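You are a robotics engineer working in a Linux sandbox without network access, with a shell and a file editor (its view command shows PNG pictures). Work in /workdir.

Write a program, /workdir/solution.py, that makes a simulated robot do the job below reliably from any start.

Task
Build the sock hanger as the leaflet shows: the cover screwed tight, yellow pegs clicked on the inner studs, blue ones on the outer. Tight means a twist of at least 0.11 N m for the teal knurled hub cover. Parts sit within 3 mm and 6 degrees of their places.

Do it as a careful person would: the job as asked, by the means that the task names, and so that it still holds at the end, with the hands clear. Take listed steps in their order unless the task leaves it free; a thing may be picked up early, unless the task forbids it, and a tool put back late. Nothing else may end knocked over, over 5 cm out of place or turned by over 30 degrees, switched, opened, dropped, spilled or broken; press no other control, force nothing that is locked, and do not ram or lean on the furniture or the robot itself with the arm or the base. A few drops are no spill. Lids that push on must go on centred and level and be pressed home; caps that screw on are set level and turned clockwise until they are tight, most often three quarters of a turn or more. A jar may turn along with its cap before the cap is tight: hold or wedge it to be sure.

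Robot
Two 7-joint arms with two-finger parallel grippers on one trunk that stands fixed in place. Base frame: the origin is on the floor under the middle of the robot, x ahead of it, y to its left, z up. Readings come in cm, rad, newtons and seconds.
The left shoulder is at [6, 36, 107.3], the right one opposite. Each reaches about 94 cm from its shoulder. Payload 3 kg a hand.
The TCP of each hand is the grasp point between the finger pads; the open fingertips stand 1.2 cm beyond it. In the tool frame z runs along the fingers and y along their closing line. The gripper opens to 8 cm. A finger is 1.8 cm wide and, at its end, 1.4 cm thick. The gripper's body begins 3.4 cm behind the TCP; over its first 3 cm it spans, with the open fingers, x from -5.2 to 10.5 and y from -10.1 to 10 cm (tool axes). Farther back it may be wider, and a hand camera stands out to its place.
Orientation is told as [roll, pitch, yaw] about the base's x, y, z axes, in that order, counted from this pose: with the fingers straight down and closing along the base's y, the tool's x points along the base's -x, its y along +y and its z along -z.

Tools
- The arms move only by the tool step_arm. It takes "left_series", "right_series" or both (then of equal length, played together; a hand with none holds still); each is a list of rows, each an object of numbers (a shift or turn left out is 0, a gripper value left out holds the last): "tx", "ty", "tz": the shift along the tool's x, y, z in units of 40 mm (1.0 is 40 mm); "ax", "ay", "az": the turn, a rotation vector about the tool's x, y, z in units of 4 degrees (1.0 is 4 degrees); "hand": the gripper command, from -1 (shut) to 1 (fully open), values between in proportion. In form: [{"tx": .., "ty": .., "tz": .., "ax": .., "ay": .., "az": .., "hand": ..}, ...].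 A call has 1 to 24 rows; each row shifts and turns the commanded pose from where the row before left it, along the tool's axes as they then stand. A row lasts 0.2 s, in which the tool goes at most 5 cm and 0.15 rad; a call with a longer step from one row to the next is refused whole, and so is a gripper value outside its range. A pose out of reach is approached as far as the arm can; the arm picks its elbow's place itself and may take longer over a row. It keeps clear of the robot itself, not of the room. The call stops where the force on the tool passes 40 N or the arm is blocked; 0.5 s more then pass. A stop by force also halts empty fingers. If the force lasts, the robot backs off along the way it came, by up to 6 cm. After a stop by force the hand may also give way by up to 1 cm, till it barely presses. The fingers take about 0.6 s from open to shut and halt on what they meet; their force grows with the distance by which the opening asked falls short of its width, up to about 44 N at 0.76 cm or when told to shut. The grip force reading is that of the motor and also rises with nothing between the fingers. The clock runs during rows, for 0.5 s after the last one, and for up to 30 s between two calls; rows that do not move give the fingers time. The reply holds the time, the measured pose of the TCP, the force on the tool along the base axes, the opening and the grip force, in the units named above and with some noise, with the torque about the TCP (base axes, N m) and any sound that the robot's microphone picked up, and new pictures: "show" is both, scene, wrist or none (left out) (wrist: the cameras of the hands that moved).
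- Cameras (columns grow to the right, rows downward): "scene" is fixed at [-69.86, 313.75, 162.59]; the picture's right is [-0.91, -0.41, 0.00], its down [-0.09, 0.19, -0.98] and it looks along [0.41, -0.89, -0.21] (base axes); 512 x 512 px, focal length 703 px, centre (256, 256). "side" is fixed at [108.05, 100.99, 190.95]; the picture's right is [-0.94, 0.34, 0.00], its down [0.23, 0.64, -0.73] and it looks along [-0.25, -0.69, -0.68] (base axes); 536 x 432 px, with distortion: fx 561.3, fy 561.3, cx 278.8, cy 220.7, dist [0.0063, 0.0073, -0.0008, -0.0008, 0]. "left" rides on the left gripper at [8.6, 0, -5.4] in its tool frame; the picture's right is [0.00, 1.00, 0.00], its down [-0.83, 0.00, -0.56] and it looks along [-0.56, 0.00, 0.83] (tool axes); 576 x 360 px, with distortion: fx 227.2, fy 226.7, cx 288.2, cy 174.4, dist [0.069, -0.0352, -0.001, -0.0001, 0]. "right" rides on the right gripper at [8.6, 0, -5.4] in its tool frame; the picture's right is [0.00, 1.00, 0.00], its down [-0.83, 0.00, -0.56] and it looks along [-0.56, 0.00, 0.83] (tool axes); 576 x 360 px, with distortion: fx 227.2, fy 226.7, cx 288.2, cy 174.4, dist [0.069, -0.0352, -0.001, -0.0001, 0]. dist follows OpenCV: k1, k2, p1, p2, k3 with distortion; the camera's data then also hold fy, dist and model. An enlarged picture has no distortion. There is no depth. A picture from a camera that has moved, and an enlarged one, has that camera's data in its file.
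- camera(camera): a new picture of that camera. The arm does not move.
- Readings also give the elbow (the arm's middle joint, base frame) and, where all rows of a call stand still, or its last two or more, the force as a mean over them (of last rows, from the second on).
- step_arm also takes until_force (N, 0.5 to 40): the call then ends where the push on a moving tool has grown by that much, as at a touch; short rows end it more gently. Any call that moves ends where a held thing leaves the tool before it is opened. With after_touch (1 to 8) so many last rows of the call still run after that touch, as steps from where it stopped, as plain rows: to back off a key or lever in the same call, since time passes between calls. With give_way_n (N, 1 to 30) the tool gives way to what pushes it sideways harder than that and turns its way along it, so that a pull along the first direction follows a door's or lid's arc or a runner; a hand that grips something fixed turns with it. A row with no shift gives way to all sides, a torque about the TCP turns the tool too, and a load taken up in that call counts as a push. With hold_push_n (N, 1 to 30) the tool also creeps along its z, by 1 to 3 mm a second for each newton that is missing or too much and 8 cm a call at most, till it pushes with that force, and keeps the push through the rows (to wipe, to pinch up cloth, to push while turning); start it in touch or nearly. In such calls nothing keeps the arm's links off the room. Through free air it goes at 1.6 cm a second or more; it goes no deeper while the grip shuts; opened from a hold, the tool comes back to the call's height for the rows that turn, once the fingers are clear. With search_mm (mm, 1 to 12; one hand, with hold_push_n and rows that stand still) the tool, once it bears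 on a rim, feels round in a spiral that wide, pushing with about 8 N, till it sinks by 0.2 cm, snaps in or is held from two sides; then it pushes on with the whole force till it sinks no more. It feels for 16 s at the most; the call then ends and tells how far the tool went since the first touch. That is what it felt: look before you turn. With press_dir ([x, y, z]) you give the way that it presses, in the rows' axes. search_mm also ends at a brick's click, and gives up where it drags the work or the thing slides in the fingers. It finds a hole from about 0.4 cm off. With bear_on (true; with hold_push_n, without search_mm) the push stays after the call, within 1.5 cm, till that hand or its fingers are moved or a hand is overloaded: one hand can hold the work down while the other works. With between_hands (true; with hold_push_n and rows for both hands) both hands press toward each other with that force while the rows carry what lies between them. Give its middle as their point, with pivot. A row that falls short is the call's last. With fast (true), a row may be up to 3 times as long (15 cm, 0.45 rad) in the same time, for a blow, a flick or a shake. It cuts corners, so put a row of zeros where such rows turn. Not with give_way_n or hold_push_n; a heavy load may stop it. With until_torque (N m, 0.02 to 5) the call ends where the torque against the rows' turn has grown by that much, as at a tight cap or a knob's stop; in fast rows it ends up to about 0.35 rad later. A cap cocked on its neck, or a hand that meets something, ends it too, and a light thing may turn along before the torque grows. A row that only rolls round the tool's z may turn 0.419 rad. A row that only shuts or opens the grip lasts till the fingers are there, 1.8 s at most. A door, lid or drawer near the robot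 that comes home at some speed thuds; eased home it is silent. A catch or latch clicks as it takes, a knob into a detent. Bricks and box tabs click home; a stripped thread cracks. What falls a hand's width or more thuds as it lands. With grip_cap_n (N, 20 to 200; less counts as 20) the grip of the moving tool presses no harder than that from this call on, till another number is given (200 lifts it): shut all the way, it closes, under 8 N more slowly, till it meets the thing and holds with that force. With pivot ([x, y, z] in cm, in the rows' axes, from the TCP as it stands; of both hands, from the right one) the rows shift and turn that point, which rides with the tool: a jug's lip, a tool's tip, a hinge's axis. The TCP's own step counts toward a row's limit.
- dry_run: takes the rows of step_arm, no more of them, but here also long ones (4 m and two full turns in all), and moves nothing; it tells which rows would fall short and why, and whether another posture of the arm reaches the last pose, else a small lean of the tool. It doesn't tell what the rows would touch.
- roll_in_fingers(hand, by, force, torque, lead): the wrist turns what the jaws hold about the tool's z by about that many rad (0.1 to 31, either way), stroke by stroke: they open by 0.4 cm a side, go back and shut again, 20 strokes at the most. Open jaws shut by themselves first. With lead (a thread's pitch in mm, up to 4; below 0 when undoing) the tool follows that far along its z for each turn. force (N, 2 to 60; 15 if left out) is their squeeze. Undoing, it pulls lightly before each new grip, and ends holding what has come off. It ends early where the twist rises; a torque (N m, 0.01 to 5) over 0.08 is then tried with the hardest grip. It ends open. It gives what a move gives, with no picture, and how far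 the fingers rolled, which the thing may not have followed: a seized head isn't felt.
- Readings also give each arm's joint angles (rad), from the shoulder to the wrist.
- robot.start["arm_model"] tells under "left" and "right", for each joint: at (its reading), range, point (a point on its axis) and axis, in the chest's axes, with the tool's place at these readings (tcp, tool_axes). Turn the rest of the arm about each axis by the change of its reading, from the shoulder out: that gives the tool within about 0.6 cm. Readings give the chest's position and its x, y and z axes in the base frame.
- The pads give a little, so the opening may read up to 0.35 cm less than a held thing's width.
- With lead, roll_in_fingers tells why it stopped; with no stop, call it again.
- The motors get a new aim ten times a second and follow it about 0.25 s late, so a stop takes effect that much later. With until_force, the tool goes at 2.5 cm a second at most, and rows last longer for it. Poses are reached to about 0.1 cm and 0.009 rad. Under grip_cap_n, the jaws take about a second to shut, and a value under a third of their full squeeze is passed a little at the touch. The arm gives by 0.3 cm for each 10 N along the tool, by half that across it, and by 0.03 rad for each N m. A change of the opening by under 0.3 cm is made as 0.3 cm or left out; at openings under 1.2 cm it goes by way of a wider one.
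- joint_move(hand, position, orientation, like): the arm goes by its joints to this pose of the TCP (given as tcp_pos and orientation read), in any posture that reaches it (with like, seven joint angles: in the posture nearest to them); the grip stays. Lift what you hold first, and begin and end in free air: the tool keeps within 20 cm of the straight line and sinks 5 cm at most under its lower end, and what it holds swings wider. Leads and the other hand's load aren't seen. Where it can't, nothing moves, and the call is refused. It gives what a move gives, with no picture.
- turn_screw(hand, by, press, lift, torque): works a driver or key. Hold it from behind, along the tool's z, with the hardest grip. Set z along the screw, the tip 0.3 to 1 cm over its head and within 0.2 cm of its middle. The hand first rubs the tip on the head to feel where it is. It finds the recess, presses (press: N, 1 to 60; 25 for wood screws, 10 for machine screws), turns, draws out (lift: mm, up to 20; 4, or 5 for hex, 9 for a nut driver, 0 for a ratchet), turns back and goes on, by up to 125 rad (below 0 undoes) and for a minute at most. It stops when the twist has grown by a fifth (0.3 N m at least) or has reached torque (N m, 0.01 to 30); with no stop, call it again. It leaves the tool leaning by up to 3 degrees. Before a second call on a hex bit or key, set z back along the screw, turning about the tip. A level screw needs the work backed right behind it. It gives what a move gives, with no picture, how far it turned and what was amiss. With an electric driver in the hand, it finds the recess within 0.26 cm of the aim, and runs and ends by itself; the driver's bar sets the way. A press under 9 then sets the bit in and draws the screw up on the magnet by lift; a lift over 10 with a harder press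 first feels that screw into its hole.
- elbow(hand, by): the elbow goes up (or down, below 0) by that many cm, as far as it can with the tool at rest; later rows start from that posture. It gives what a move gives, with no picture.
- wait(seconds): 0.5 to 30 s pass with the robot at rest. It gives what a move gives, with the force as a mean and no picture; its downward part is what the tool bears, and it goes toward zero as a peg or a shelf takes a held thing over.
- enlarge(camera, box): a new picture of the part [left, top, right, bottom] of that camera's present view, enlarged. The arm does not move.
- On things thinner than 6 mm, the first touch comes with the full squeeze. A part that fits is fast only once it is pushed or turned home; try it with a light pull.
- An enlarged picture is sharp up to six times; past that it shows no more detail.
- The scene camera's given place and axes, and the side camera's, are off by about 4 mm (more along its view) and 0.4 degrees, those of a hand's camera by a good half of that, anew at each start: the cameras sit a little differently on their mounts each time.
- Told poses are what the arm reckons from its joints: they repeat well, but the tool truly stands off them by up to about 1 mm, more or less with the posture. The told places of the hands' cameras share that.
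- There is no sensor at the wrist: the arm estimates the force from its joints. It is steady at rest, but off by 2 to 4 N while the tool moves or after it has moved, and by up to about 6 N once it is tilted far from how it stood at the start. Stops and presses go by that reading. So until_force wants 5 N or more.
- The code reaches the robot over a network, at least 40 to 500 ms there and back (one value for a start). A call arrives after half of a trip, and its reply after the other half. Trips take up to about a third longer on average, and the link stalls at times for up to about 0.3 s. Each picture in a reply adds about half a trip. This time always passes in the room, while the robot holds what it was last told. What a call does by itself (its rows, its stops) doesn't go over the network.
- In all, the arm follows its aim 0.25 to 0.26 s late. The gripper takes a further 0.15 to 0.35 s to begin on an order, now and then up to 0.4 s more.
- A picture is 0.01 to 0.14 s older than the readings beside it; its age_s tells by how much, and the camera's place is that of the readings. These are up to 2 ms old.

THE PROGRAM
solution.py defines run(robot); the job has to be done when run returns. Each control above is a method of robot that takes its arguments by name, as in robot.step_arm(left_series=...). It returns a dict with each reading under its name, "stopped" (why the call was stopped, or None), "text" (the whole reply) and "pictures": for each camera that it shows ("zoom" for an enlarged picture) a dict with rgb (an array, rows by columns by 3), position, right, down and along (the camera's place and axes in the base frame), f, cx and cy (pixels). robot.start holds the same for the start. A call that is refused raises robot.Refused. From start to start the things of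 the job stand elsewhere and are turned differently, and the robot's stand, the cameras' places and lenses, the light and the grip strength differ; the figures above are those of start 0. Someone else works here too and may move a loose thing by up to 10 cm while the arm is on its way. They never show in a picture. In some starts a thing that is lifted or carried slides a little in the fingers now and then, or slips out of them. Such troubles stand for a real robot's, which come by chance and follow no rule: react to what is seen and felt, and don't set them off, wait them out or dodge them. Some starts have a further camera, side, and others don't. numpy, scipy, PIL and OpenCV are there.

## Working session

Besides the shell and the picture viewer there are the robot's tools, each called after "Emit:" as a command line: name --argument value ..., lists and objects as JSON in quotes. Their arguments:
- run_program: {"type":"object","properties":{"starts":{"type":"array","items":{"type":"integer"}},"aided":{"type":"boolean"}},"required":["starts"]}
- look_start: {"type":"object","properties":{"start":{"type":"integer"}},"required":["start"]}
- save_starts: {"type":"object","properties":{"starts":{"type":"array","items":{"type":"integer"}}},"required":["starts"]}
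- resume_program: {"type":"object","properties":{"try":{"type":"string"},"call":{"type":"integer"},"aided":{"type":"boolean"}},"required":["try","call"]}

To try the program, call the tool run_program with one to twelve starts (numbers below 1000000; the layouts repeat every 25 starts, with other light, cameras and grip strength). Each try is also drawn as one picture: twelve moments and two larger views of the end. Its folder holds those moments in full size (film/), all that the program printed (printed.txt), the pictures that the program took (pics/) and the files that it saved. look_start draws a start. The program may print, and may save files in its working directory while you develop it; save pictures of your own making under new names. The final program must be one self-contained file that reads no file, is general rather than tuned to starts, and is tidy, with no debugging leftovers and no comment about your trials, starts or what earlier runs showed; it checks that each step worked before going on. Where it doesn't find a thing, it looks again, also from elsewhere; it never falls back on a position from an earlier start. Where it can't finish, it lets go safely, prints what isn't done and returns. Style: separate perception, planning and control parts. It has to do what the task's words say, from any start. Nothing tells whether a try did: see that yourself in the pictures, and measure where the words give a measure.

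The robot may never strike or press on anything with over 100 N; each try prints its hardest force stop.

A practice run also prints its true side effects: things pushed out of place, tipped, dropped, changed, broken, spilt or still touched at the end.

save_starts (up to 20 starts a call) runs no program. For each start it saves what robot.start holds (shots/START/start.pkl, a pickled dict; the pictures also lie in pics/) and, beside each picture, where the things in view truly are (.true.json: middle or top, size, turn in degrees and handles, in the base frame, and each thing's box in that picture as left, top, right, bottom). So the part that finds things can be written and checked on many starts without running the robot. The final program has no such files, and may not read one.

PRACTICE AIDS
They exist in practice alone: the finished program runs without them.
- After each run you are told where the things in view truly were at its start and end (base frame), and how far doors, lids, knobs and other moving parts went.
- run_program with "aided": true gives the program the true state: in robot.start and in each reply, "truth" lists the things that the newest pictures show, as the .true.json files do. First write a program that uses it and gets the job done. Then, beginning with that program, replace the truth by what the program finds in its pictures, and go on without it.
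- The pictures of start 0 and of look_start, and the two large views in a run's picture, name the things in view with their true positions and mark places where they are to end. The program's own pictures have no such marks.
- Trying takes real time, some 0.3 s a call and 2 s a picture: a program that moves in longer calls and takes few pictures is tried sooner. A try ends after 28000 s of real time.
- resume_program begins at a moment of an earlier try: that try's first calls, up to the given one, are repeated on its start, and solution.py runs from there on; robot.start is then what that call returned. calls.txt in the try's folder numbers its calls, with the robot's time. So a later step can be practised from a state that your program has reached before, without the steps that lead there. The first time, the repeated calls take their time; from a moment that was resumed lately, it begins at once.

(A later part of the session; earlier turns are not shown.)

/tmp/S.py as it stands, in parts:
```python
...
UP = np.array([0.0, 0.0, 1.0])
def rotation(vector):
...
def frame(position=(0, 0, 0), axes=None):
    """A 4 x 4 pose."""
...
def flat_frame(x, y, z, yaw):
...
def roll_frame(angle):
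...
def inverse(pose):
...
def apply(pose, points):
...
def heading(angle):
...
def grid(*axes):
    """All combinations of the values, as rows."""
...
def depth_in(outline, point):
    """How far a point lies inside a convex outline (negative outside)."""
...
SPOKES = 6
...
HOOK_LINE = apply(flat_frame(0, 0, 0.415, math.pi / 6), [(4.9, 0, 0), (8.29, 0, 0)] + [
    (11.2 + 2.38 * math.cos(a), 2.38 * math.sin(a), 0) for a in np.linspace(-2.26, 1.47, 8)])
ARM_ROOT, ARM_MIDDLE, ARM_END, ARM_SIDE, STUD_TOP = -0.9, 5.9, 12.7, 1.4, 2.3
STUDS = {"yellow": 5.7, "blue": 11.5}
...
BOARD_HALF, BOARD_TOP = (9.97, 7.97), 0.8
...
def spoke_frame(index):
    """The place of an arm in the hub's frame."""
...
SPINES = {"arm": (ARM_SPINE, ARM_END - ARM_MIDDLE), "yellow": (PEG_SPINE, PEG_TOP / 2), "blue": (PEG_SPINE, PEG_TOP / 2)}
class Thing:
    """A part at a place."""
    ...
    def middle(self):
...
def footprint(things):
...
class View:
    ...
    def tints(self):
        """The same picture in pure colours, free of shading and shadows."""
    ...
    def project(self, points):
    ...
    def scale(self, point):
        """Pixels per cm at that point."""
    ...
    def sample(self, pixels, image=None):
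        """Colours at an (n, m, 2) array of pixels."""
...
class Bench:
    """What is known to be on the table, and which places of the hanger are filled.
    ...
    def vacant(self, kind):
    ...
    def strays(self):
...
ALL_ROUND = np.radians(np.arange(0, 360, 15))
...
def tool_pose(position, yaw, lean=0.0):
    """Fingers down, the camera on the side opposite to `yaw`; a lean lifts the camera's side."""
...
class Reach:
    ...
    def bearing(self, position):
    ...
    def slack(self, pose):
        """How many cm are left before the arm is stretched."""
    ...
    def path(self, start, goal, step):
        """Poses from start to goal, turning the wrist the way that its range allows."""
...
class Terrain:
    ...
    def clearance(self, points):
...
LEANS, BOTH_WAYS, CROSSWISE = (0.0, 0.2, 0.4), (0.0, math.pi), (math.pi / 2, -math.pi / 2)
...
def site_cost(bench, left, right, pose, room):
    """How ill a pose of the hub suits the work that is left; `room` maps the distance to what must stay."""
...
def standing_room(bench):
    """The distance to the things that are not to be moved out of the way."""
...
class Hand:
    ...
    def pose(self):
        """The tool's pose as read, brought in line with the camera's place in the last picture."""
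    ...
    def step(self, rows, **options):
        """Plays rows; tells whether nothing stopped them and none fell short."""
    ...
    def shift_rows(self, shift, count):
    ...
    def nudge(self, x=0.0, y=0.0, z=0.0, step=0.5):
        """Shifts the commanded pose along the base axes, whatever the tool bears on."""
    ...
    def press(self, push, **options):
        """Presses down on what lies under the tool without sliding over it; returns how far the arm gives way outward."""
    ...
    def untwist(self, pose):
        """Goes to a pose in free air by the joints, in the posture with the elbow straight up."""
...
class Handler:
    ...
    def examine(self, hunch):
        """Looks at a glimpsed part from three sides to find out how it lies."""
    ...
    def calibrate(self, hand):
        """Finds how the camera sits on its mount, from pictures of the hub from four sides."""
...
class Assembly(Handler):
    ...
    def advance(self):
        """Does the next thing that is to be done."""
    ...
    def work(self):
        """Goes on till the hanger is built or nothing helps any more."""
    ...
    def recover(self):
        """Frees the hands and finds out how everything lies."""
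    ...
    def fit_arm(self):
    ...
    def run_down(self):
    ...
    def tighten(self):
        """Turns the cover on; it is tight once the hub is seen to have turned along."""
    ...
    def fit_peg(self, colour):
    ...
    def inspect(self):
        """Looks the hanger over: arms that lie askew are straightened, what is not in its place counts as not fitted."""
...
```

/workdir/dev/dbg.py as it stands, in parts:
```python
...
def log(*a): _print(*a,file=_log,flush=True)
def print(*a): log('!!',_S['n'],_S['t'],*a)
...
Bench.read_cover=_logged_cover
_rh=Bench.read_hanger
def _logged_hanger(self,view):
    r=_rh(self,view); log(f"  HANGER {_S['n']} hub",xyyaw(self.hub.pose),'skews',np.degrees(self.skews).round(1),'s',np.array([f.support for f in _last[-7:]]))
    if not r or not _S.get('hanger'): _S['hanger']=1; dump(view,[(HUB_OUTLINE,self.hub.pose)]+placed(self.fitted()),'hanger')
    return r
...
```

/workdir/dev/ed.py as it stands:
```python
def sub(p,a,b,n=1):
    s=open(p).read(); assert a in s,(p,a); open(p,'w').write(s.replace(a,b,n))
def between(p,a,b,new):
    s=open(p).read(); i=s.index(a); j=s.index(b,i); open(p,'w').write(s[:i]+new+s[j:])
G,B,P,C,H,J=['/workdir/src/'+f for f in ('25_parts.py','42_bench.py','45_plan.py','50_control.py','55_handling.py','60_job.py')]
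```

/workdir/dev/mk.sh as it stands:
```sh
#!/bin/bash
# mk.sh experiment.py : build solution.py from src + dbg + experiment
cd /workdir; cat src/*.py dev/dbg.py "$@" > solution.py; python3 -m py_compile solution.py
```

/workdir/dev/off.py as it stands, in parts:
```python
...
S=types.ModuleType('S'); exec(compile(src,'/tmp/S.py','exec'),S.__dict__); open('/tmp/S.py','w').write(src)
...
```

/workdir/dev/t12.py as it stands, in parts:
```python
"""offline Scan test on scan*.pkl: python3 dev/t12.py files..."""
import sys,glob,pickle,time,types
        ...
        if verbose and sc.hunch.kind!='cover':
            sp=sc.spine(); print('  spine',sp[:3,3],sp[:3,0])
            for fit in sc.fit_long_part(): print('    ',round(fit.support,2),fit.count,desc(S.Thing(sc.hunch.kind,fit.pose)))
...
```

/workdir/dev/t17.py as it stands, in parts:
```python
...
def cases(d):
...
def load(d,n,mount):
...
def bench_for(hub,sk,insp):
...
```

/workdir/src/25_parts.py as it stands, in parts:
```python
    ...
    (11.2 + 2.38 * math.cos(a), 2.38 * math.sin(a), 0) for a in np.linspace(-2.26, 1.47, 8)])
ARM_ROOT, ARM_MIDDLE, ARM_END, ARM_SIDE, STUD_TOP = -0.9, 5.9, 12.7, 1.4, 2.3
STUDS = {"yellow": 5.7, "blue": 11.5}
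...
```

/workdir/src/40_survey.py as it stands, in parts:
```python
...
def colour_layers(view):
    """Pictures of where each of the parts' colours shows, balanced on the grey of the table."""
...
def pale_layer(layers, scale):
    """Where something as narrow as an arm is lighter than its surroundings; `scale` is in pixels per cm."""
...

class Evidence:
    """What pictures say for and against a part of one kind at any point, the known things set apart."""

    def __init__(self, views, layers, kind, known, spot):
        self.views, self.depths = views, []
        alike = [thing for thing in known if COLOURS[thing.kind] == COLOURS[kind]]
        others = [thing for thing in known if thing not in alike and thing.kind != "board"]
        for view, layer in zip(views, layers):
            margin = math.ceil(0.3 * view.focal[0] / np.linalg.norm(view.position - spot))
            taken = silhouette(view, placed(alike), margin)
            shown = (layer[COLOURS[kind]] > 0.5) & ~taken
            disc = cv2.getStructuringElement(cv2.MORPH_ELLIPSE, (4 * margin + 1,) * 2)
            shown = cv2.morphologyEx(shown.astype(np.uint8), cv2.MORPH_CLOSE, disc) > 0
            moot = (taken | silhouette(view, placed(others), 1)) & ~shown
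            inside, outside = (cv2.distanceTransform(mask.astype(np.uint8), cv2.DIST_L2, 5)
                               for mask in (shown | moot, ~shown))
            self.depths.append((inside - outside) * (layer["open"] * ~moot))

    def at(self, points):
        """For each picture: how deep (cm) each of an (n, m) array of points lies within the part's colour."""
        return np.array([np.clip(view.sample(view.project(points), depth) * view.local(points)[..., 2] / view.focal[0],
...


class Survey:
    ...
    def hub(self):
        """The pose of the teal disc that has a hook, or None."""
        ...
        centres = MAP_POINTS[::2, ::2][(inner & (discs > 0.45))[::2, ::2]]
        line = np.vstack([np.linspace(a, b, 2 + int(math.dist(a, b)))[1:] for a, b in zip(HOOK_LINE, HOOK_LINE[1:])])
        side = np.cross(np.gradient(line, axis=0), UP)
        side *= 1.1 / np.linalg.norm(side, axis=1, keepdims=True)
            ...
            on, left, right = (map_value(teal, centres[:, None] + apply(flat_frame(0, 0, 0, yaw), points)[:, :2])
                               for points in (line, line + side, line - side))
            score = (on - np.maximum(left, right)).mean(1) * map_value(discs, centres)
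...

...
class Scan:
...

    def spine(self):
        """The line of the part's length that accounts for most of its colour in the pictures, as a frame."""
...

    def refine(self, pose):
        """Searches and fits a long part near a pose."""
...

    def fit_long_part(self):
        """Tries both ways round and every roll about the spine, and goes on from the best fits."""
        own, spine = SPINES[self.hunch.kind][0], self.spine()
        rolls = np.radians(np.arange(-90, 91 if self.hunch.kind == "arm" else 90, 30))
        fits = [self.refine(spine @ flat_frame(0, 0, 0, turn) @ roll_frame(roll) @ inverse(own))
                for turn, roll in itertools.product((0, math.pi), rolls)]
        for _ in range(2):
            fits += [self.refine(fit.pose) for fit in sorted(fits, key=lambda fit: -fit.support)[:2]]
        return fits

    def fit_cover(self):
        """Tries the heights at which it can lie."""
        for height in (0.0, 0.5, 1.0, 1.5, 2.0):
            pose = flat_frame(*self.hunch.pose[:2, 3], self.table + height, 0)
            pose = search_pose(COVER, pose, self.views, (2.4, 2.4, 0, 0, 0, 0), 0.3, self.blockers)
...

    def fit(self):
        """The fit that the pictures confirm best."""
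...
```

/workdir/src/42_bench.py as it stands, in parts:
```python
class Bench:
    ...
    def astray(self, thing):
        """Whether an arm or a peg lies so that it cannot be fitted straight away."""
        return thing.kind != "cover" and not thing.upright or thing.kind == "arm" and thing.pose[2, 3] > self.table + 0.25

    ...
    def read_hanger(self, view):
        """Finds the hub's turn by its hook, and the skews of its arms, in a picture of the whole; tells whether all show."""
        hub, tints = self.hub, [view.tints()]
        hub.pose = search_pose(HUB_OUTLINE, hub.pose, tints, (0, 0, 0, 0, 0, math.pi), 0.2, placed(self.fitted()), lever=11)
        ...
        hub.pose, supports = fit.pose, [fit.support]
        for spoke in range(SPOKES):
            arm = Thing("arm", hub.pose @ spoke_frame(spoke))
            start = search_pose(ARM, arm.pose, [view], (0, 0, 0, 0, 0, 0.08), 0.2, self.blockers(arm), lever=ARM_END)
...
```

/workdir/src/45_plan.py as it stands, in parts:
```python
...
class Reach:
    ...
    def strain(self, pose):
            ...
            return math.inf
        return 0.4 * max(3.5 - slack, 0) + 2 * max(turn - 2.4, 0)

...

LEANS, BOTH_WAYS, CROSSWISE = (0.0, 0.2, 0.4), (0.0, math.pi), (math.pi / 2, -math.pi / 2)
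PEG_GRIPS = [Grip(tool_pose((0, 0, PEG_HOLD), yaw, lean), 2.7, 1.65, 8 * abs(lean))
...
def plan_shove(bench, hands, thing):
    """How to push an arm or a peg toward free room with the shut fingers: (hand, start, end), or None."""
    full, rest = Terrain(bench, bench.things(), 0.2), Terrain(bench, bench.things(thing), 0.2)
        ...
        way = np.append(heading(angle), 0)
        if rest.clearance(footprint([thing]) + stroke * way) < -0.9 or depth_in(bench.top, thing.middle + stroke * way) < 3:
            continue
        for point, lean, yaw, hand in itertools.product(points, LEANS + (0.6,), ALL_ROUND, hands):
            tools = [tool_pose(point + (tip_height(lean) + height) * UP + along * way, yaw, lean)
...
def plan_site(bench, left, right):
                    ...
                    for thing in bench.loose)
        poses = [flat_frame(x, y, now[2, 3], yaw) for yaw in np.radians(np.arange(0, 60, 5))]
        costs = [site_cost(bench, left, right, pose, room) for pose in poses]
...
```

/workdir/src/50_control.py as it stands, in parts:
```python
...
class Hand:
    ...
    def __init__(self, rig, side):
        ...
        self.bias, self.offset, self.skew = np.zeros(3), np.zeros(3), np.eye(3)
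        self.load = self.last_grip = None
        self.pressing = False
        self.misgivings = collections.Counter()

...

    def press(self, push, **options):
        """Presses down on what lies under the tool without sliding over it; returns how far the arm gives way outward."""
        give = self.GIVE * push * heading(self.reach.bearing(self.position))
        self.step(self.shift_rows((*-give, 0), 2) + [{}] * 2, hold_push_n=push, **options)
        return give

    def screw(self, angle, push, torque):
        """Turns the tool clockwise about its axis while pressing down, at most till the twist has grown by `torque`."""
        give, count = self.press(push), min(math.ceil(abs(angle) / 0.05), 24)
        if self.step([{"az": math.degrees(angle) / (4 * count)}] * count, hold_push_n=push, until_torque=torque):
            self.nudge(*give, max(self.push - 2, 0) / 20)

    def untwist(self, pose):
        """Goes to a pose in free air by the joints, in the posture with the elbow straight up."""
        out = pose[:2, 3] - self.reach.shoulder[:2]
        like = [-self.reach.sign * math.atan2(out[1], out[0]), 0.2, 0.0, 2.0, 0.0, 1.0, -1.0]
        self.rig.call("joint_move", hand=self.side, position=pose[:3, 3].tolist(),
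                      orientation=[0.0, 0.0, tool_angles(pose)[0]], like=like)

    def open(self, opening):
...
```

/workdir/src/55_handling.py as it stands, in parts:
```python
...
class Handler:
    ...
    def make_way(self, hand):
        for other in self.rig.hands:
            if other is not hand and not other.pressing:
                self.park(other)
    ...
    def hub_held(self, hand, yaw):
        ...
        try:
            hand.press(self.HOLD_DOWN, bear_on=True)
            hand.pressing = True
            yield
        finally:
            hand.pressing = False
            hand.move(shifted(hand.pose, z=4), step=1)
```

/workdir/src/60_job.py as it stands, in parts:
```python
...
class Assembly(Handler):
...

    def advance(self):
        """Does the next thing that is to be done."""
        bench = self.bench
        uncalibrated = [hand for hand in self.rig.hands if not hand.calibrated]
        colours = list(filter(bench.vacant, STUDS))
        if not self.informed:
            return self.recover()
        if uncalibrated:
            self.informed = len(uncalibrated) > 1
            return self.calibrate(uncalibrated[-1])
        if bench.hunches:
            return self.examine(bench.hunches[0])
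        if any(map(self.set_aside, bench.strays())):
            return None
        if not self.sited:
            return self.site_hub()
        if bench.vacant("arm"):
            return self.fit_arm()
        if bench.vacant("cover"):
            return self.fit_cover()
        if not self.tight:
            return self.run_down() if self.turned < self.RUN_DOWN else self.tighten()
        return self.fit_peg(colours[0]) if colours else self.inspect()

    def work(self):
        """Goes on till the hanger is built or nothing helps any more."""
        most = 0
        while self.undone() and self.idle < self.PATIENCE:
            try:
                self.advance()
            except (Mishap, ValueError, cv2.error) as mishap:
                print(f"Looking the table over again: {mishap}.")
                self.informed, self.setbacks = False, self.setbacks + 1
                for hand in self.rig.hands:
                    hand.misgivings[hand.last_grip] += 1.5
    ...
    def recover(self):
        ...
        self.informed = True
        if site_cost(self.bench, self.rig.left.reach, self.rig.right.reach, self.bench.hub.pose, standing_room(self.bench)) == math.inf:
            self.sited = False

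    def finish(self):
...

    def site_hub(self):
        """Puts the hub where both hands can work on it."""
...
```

```bash
cd /workdir && mkdir -p bak/f && cp src/* bak/f/ && python3 - <<'E'
import sys; sys.path.insert(0,'dev')
from ed import *
V='/workdir/src/40_survey.py'
sub(P,"0.4 * max(3.5 - slack, 0) + 2 * max(turn - 2.4, 0)","0.4 * max(3.5 - slack, 0) + 6 * max(turn - 2.4, 0) ** 2")
sub(P,"np.radians(np.arange(0, 60, 5))]","np.radians(np.arange(0, 60, 3))]")
sub(P,"LEANS, BOTH_WAYS, CROSSWISE = (0.0, 0.2, 0.4),","LEANS, BOTH_WAYS, CROSSWISE = (0.0, 0.2, 0.4, 0.55, 0.7),")
sub(P,"points, LEANS + (0.6,), ALL_ROUND, hands","points, LEANS, ALL_ROUND, hands")
sub(P,"""        if rest.clearance(footprint([thing]) + stroke * way) < -0.9 or depth_in(bench.top, thing.middle + stroke * way) < 3:
            continue
""","""        before, after = (max(hand.reach.slack(tool_pose(place, 0)) for hand in hands)
                         for place in (thing.middle, thing.middle + stroke * way))
        if (after < min(before, 2) or depth_in(bench.top, thing.middle + stroke * way) < 3
                or rest.clearance(footprint([thing]) + stroke * way) < -0.9):
            continue
""")
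sub(P,'''"""How to push an arm or a peg toward free room with the shut fingers: (hand, start, end), or None."""''','''"""How to push an arm or a peg toward free room, but not out of reach: (hand, start, end), or None."""''')
# hook
sub(G,"""ARM_ROOT, ARM_MIDDLE""","""HOOK_POINTS = np.vstack([np.linspace(a, b, 2 + int(2 * math.dist(a, b)))[1:] for a, b in zip(HOOK_LINE, HOOK_LINE[1:])])
ARM_ROOT, ARM_MIDDLE""")
sub(V,"""        line = np.vstack([np.linspace(a, b, 2 + int(math.dist(a, b)))[1:] for a, b in zip(HOOK_LINE, HOOK_LINE[1:])])
        side = np.cross(np.gradient(line, axis=0), UP)""","""        side = np.cross(np.gradient(HOOK_POINTS, axis=0), UP)""")
sub(V,"for points in (line, line + side, line - side))","for points in (HOOK_POINTS, HOOK_POINTS + side, HOOK_POINTS - side))")
sub(V,"""class Evidence:""",'''def find_hook(view, hub):
    """The hub's pose, turned so that the middle line of its hook lies on teal, and the share of it that does."""
    teal = cv2.GaussianBlur(colour_layers(view)["teal"], (0, 0), 0.25 * view.scale(hub[:3, 3]))
    poses = [hub @ flat_frame(0, 0, 0, yaw) for yaw in np.radians(np.arange(0, 360, 0.1))]
    shares = view.sample(view.project([apply(pose, HOOK_POINTS) for pose in poses]), teal).mean(1)
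    return poses[shares.argmax()], shares.max()


class Evidence:''')
between(B,"        hub, tints = self.hub, [view.tints()]","        for spoke in range(SPOKES):","""        self.hub.pose, share = find_hook(view, self.hub.pose)
        supports = [share]
""")
sub(B,"""arm = Thing("arm", hub.pose @ spoke_frame(spoke))""","""arm = Thing("arm", self.hub.pose @ spoke_frame(spoke))""")
sub(B,"""        return thing.kind != "cover" and not thing.upright or thing.kind == "arm" and thing.pose[2, 3] > self.table + 0.25""",
"""        highest = self.table + 0.25 + (BOARD_TOP if thing.kind in STUDS else 0)
        return thing.kind != "cover" and (not thing.upright or thing.pose[2, 3] > highest)""")
# scan
between(V,"    def spine(self):","    def refine(self, pose):",'''    def spines(self):
        """The lines of the part's length that account for most of its colour, as frames: lying, and steeper."""
        spot = np.append(self.hunch.middle[:2], self.table)
        layers = [colour_layers(view) for view in self.views]
        for view, layer in zip(self.views, layers):
            layer["pale"] = pale_layer(layer, view.scale(spot))
        evidence = Evidence(self.views, layers, self.hunch.kind, self.known, spot)
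        line = np.linspace(-1, 1, 11)[:, None] * (SPINES[self.hunch.kind][1] - 0.3, 0, 0)
        pitches = np.arange(0, 0.35, 0.1) if self.hunch.kind == "arm" else np.linspace(0, math.pi / 2, 11)
        centres = spot + grid(np.arange(-3.6, 3.7, 0.3), np.arange(-3.6, 3.7, 0.3), np.arange(0.6, 5.8, 0.3))
        centres = centres[np.argsort(-evidence.at(centres[:, None] + line[3:8] * 0.2).mean((0, 2)))[:300]]
        rays = np.array([(spot - view.position) / math.dist(spot, view.position) for view in self.views])
        bands = collections.defaultdict(list)
        for yaw, pitch in itertools.product(np.radians(np.arange(0, 360, 5)), pitches):
            axes = rotation((0, 0, yaw)) @ rotation((0, pitch, 0))
            points = centres[:, None] + line @ axes.T
            lengths = np.linalg.norm(np.cross(rays, axes[:, 0]), axis=1) + 0.2
            score = lengths @ evidence.at(points).mean(2) - np.maximum(self.table + 0.45 - points[:, -1, 2], 0)
            bands[int(pitch / 0.6)].append((score.max(), frame(centres[score.argmax()], axes)))
        best = [max(band, key=lambda item: item[0]) for band in bands.values()]
        return [spine for _, spine in sorted(best, key=lambda item: -item[0])]

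''')
between(V,"    def fit_long_part(self):","    def fit_cover(self):",'''    def fit_long_part(self):
        """Tries both ways round and every roll about a spine, and goes on from the best fits."""
        own = SPINES[self.hunch.kind][0]
        rolls = np.radians(np.arange(-90, 91 if self.hunch.kind == "arm" else 90, 30))
        for spine in self.spines():
            fits = [self.refine(spine @ flat_frame(0, 0, 0, turn) @ roll_frame(roll) @ inverse(own))
                    for turn, roll in itertools.product((0, math.pi), rolls)]
            for _ in range(2):
                fits += [self.refine(fit.pose) for fit in sorted(fits, key=lambda fit: -fit.support)[:2]]
            yield from fits
            if max(fit.support for fit in fits) > 0.65:
                return

''')
sub(H,"""            hand.press(self.HOLD_DOWN, bear_on=True)
            hand.pressing = True
            yield
        finally:
            hand.pressing = False
""","""            hand.press(self.HOLD_DOWN, bear_on=True)
            yield
        finally:
            hand.ease_off()
""")
between(C,"    def press(self, push, **options):","    def untwist(",'''    def press(self, push, **options):
        """Presses down on what lies under the tool, making up for the arm's give so as not to slide over it."""
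        self.give = self.GIVE * push * heading(self.reach.bearing(self.position))
        self.step(self.shift_rows((*-self.give, 0), 2) + [{}] * 2, hold_push_n=push, **options)

    def ease_off(self):
        """Ends a press."""
        give, self.give = self.give, None
        self.nudge(*give, max(self.push - 2, 0) / 20)

    def screw(self, angle, push, torque):
        """Turns the tool clockwise about its axis while pressing down, at most till the twist has grown by `torque`."""
        self.press(push)
        count = min(math.ceil(abs(angle) / 0.05), 24)
        if self.step([{"az": math.degrees(angle) / (4 * count)}] * count, hold_push_n=push, until_torque=torque):
            self.ease_off()
        self.give = None

''')
sub(C,"""        self.load = self.last_grip = None
        self.pressing = False
""","""        self.load = self.last_grip = self.give = None
""")
sub(H,"if other is not hand and not other.pressing:","if other is not hand and other.give is None:")
# site check
sub(J,"""        if not self.sited:
            return self.site_hub()""","""        if not self.sited or not self.workable():
            return self.site_hub()""")
sub(J,"""        if site_cost(self.bench, self.rig.left.reach, self.rig.right.reach, self.bench.hub.pose, standing_room(self.bench)) == math.inf:
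            self.sited = False
""","")
sub(J,"""    def site_hub(self):""",'''    def workable(self):
        """Whether the hands can do the rest of the work with the hub where it is."""
        bench = self.bench
        return site_cost(bench, self.rig.left.reach, self.rig.right.reach, bench.hub.pose, standing_room(bench)) < math.inf

    def site_hub(self):''')
sub('dev/t12.py',"sp=sc.spine(); print('  spine',sp[:3,3],sp[:3,0])","print('  spines',[(sp[:3,3],sp[:3,0]) for sp in sc.spines()])")
sub('dev/dbg.py',"for f in _last[-7:]","for f in _last[-6:]")
E
python3 dev/t12.py runs/026_start420/scan0{432,441,507,933,942}.pkl; for b in 0350 0792 0803 0814; do python3 dev/t15.py runs/026_start418/bench$b.pkl | grep -v "^    "; done
```

```text
026_start420 scan0432.pkl 0.9 692 blue mid[64.8   5.1  79.05] up[0. 0. 1.] yaw 116 20.6s
026_start420 scan0441.pkl 0.35 461 blue mid[67.26  6.73 80.79] up[-0.43 -0.18 -0.89] yaw -138 28.0s
026_start420 scan0507.pkl 0.91 687 blue mid[64.72  5.04 79.07] up[ 0. -0.  1.] yaw 116 23.5s
026_start420 scan0933.pkl 0.87 686 blue mid[67.21  4.17 79.02] up[0. 0. 1.] yaw 171 27.1s
026_start420 scan0942.pkl 0.29 699 blue mid[66.53  7.95 80.88] up[-0.74  0.53  0.42] yaw 137 31.8s
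['b[ 81.4 -28.3  76.6]', 'b[ 70.7 -25.8  76.6]', 'b[ 77.2 -22.2  76.6]', 'b[ 73.  -16.1  76.6]', 'y[ 77.7 -11.4  94.6](z75.3 up[ 0.01  1.   -0.01])', 'b[ 88.4 -15.4  56.7](z75.1 up[-0.06  0.98 -0.17])', 'b[ 82.6 -14.3  62.5](z75.3 up[-0.  1.  0.])', 'y[ 78.6 -30.   70.9](z75.3 up[ 0.11  0.99 -0.02])']
b[ 82.6 -14.3  62.5](z75.3 up[-0.  1.  0.])
none 14
board 6
all 0
hind ['b[ 77.2 -22.2  76.6]', 'y[ 77.7 -11.4  94.6](z75.3 up[ 0.01  1.   -0.01])']
None 0.03960418701171875
200
200
shove ('right', array([ 83.97, -11.84,  76.64]), array([ 81.62, -15.91,  76.64]), array([-2.88,  0.4 ])) 0.2
y[ 77.7 -11.4  94.6](z75.3 up[ 0.01  1.   -0.01])
none 46
board 12
all 0
hind ['b[ 73.  -16.1  76.6]']
None 0.04625964164733887
200
200
shove ('right', array([ 76.98, -14.12,  76.49]), array([ 77.8 , -11.03,  76.49]), array([1.31, 0.2 ])) 0.7
y[ 78.6 -30.   70.9](z75.3 up[ 0.11  0.99 -0.02])
none 33
board 12
all 0
hind ['b[ 81.4 -28.3  76.6]', 'b[ 70.7 -25.8  76.6]']
None 0.04518890380859375
200
200
shove ('right', array([ 83.88, -31.64,  76.54]), array([ 81.76, -31.07,  76.54]), array([-1.57,  0.4 ])) 4.0
b[ 88.4 -15.4  56.7](z75.1 up[-0.06  0.98 -0.17])
none 2
board 2
all 0
hind ['b[ 82.6 -14.3  62.5](z75.3 up[-0.  1.  0.])']
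None 0.03109908103942871
200
200
shove ('right', array([ 89.09, -12.7 ,  76.4 ]), array([ 87.88, -17.24,  76.4 ]), array([-2.88,  0.55])) 0.1
['b[ 88.4 -15.4  56.7](z75.1 up[-0.06  0.98 -0.17])']
b[ 88.4 -15.4  56.7](z75.1 up[-0.06  0.98 -0.17])
none 2
board 2
all 2
hind []
('right', 7.20141372070549, 'b[ 80. -36.  -0.](z74.6 up[0. 1. 0.])') 0.31183934211730957
200
200
shove ('right', array([ 86.14, -11.11,  76.81]), array([ 86.14, -15.81,  76.81]), array([2.88, 0.4 ])) 0.0
['b[ 89.5 -18.   46. ](z74.6 up[-0.01  1.   -0.01])']
b[ 89.5 -18.   46. ](z74.6 up[-0.01  1.   -0.01])
none 0
board 0
all 0
hind []
None 0.025053024291992188
200
200
shove ('right', array([ 89.52, -15.22,  75.92]), array([ 89.52, -19.92,  75.92]), array([-2.62,  0.55])) 0.0
['b[ 93.1 -15.1  31.8](z74.6 up[ 0.01  1.   -0.  ])']
b[ 93.1 -15.1  31.8](z74.6 up[ 0.01  1.   -0.  ])
none 0
board 0
all 0
hind []
None 0.023978233337402344
200
200
shove None 3.3
```

```bash
cd /workdir && python3 - <<'E'
import sys; sys.path.insert(0,'dev')
from ed import *
between(C,"    def press(self, push, **options):","    def untwist(",'''    def press(self, push, **options):
        """Presses down on what lies under the tool without sliding over it; returns how far the arm gives way outward."""
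        give = self.GIVE * push * heading(self.reach.bearing(self.position))
        self.step(self.shift_rows((*-give, 0), 2) + [{}] * 2, hold_push_n=push, **options)
        return give

    def ease_off(self, give):
        """Ends a press, again without sliding."""
        self.nudge(*give, max(self.push - 2, 0) / 20)

    def screw(self, angle, push, torque):
        """Turns the tool clockwise about its axis while pressing down, at most till the twist has grown by `torque`."""
        give, count = self.press(push), min(math.ceil(abs(angle) / 0.05), 24)
        if self.step([{"az": math.degrees(angle) / (4 * count)}] * count, hold_push_n=push, until_torque=torque):
            self.ease_off(give)

''')
sub(C,"""        self.load = self.last_grip = self.give = None
""","""        self.load = self.last_grip = None
        self.pressing = False
""")
sub(H,"if other is not hand and other.give is None:","if other is not hand and not other.pressing:")
sub(H,"""        try:
            hand.press(self.HOLD_DOWN, bear_on=True)
            yield
        finally:
            hand.ease_off()
""","""        give, hand.pressing = hand.press(self.HOLD_DOWN, bear_on=True), True
        try:
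            yield
        finally:
            hand.pressing = False
            hand.ease_off(give)
""")
between(J,"    def advance(self):","    def work(self):",'''    def advance(self):
        """Does the next thing that is to be done."""
        bench = self.bench
        uncalibrated = [hand for hand in self.rig.hands if not hand.calibrated]
        if not self.informed:
            self.recover()
        elif uncalibrated:
            self.calibrate(uncalibrated[-1])
            self.informed = len(uncalibrated) > 1
        elif bench.hunches:
            self.examine(bench.hunches[0])
        elif not any(map(self.set_aside, bench.strays())):
            self.build()

    def build(self):
        """Does the next bit of the leaflet."""
        bench = self.bench
        colours = list(filter(bench.vacant, STUDS))
        if not self.sited or not self.workable():
            self.site_hub()
        elif bench.vacant("arm"):
            self.fit_arm()
        elif bench.vacant("cover"):
            self.fit_cover()
        elif self.turned < self.RUN_DOWN:
            self.run_down()
        elif not self.tight:
            self.tighten()
        elif colours:
            self.fit_peg(colours[0])
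        else:
            self.inspect()

''')
sub('dev/dbg.py',"_rh=Bench.read_hanger","""_fh=find_hook
def find_hook(view,hub):
    r=_fh(view,hub); log('  HOOK',round(float(r[1]),2)); return r
_rh=Bench.read_hanger""")
E
cat > /tmp/d.py <<'E'
import sys; sys.path.insert(0,'/workdir/dev')
from t17 import *
out=[]
for d in sorted(glob.glob('/workdir/runs/02[56]_start*')):
    e=[]
    for n,mount,hub,sk,insp,ty,arms in list(cases(d))[::3]:
        v=load(d,n,mount); b=bench_for(hub,sk,insp); t=time.time(); e.append(S.find_hook(v,b.hub.pose)[1])
    print(d[-12:],np.array(e),round(time.time()-t,2) if e else '')
E
python3 /tmp/d.py; awk 'length>130{print FILENAME":"FNR": "length}' src/*.py
```

```text
025_start403 [0.95 0.91 0.91 0.95 0.95 0.95] 0.11
025_start405 [0.95 0.95 0.96 0.96 0.95] 0.1
025_start406 [0.96 0.93 0.86 0.96 0.96 0.91] 0.11
025_start413 [0.95 0.94 0.94 0.94 0.94 0.95] 0.1
025_start414 [0.95 0.93 0.9 ] 0.1
025_start416 [0.96 0.97 0.96 0.95 0.94] 0.11
025_start417 [0.95 0.9  0.9  0.86 0.95 0.95] 0.11
025_start418 [0.95 0.94 0.94 0.82 0.91] 0.11
026_start408 [] 
026_start413 [0.94 0.94 0.83 0.83 0.94 0.95] 0.1
026_start415 [0.97 0.89 0.91 0.88 0.9  0.93 0.85] 0.1
026_start418 [0.95] 0.1
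026_start419 [0.96 0.94] 0.11
026_start420 [0.95] 0.1
026_start421 [0.94 0.91 0.91 0.91 0.9  0.9  0.9 ] 0.1
026_start422 [0.95 0.91 0.95 0.96 0.95 0.93] 0.11
src/42_bench.py:91: 143
src/55_handling.py:119: 133
src/55_handling.py:268: 133
```

```bash
cd /workdir && dev/mk.sh
```

```text
(no output)
```

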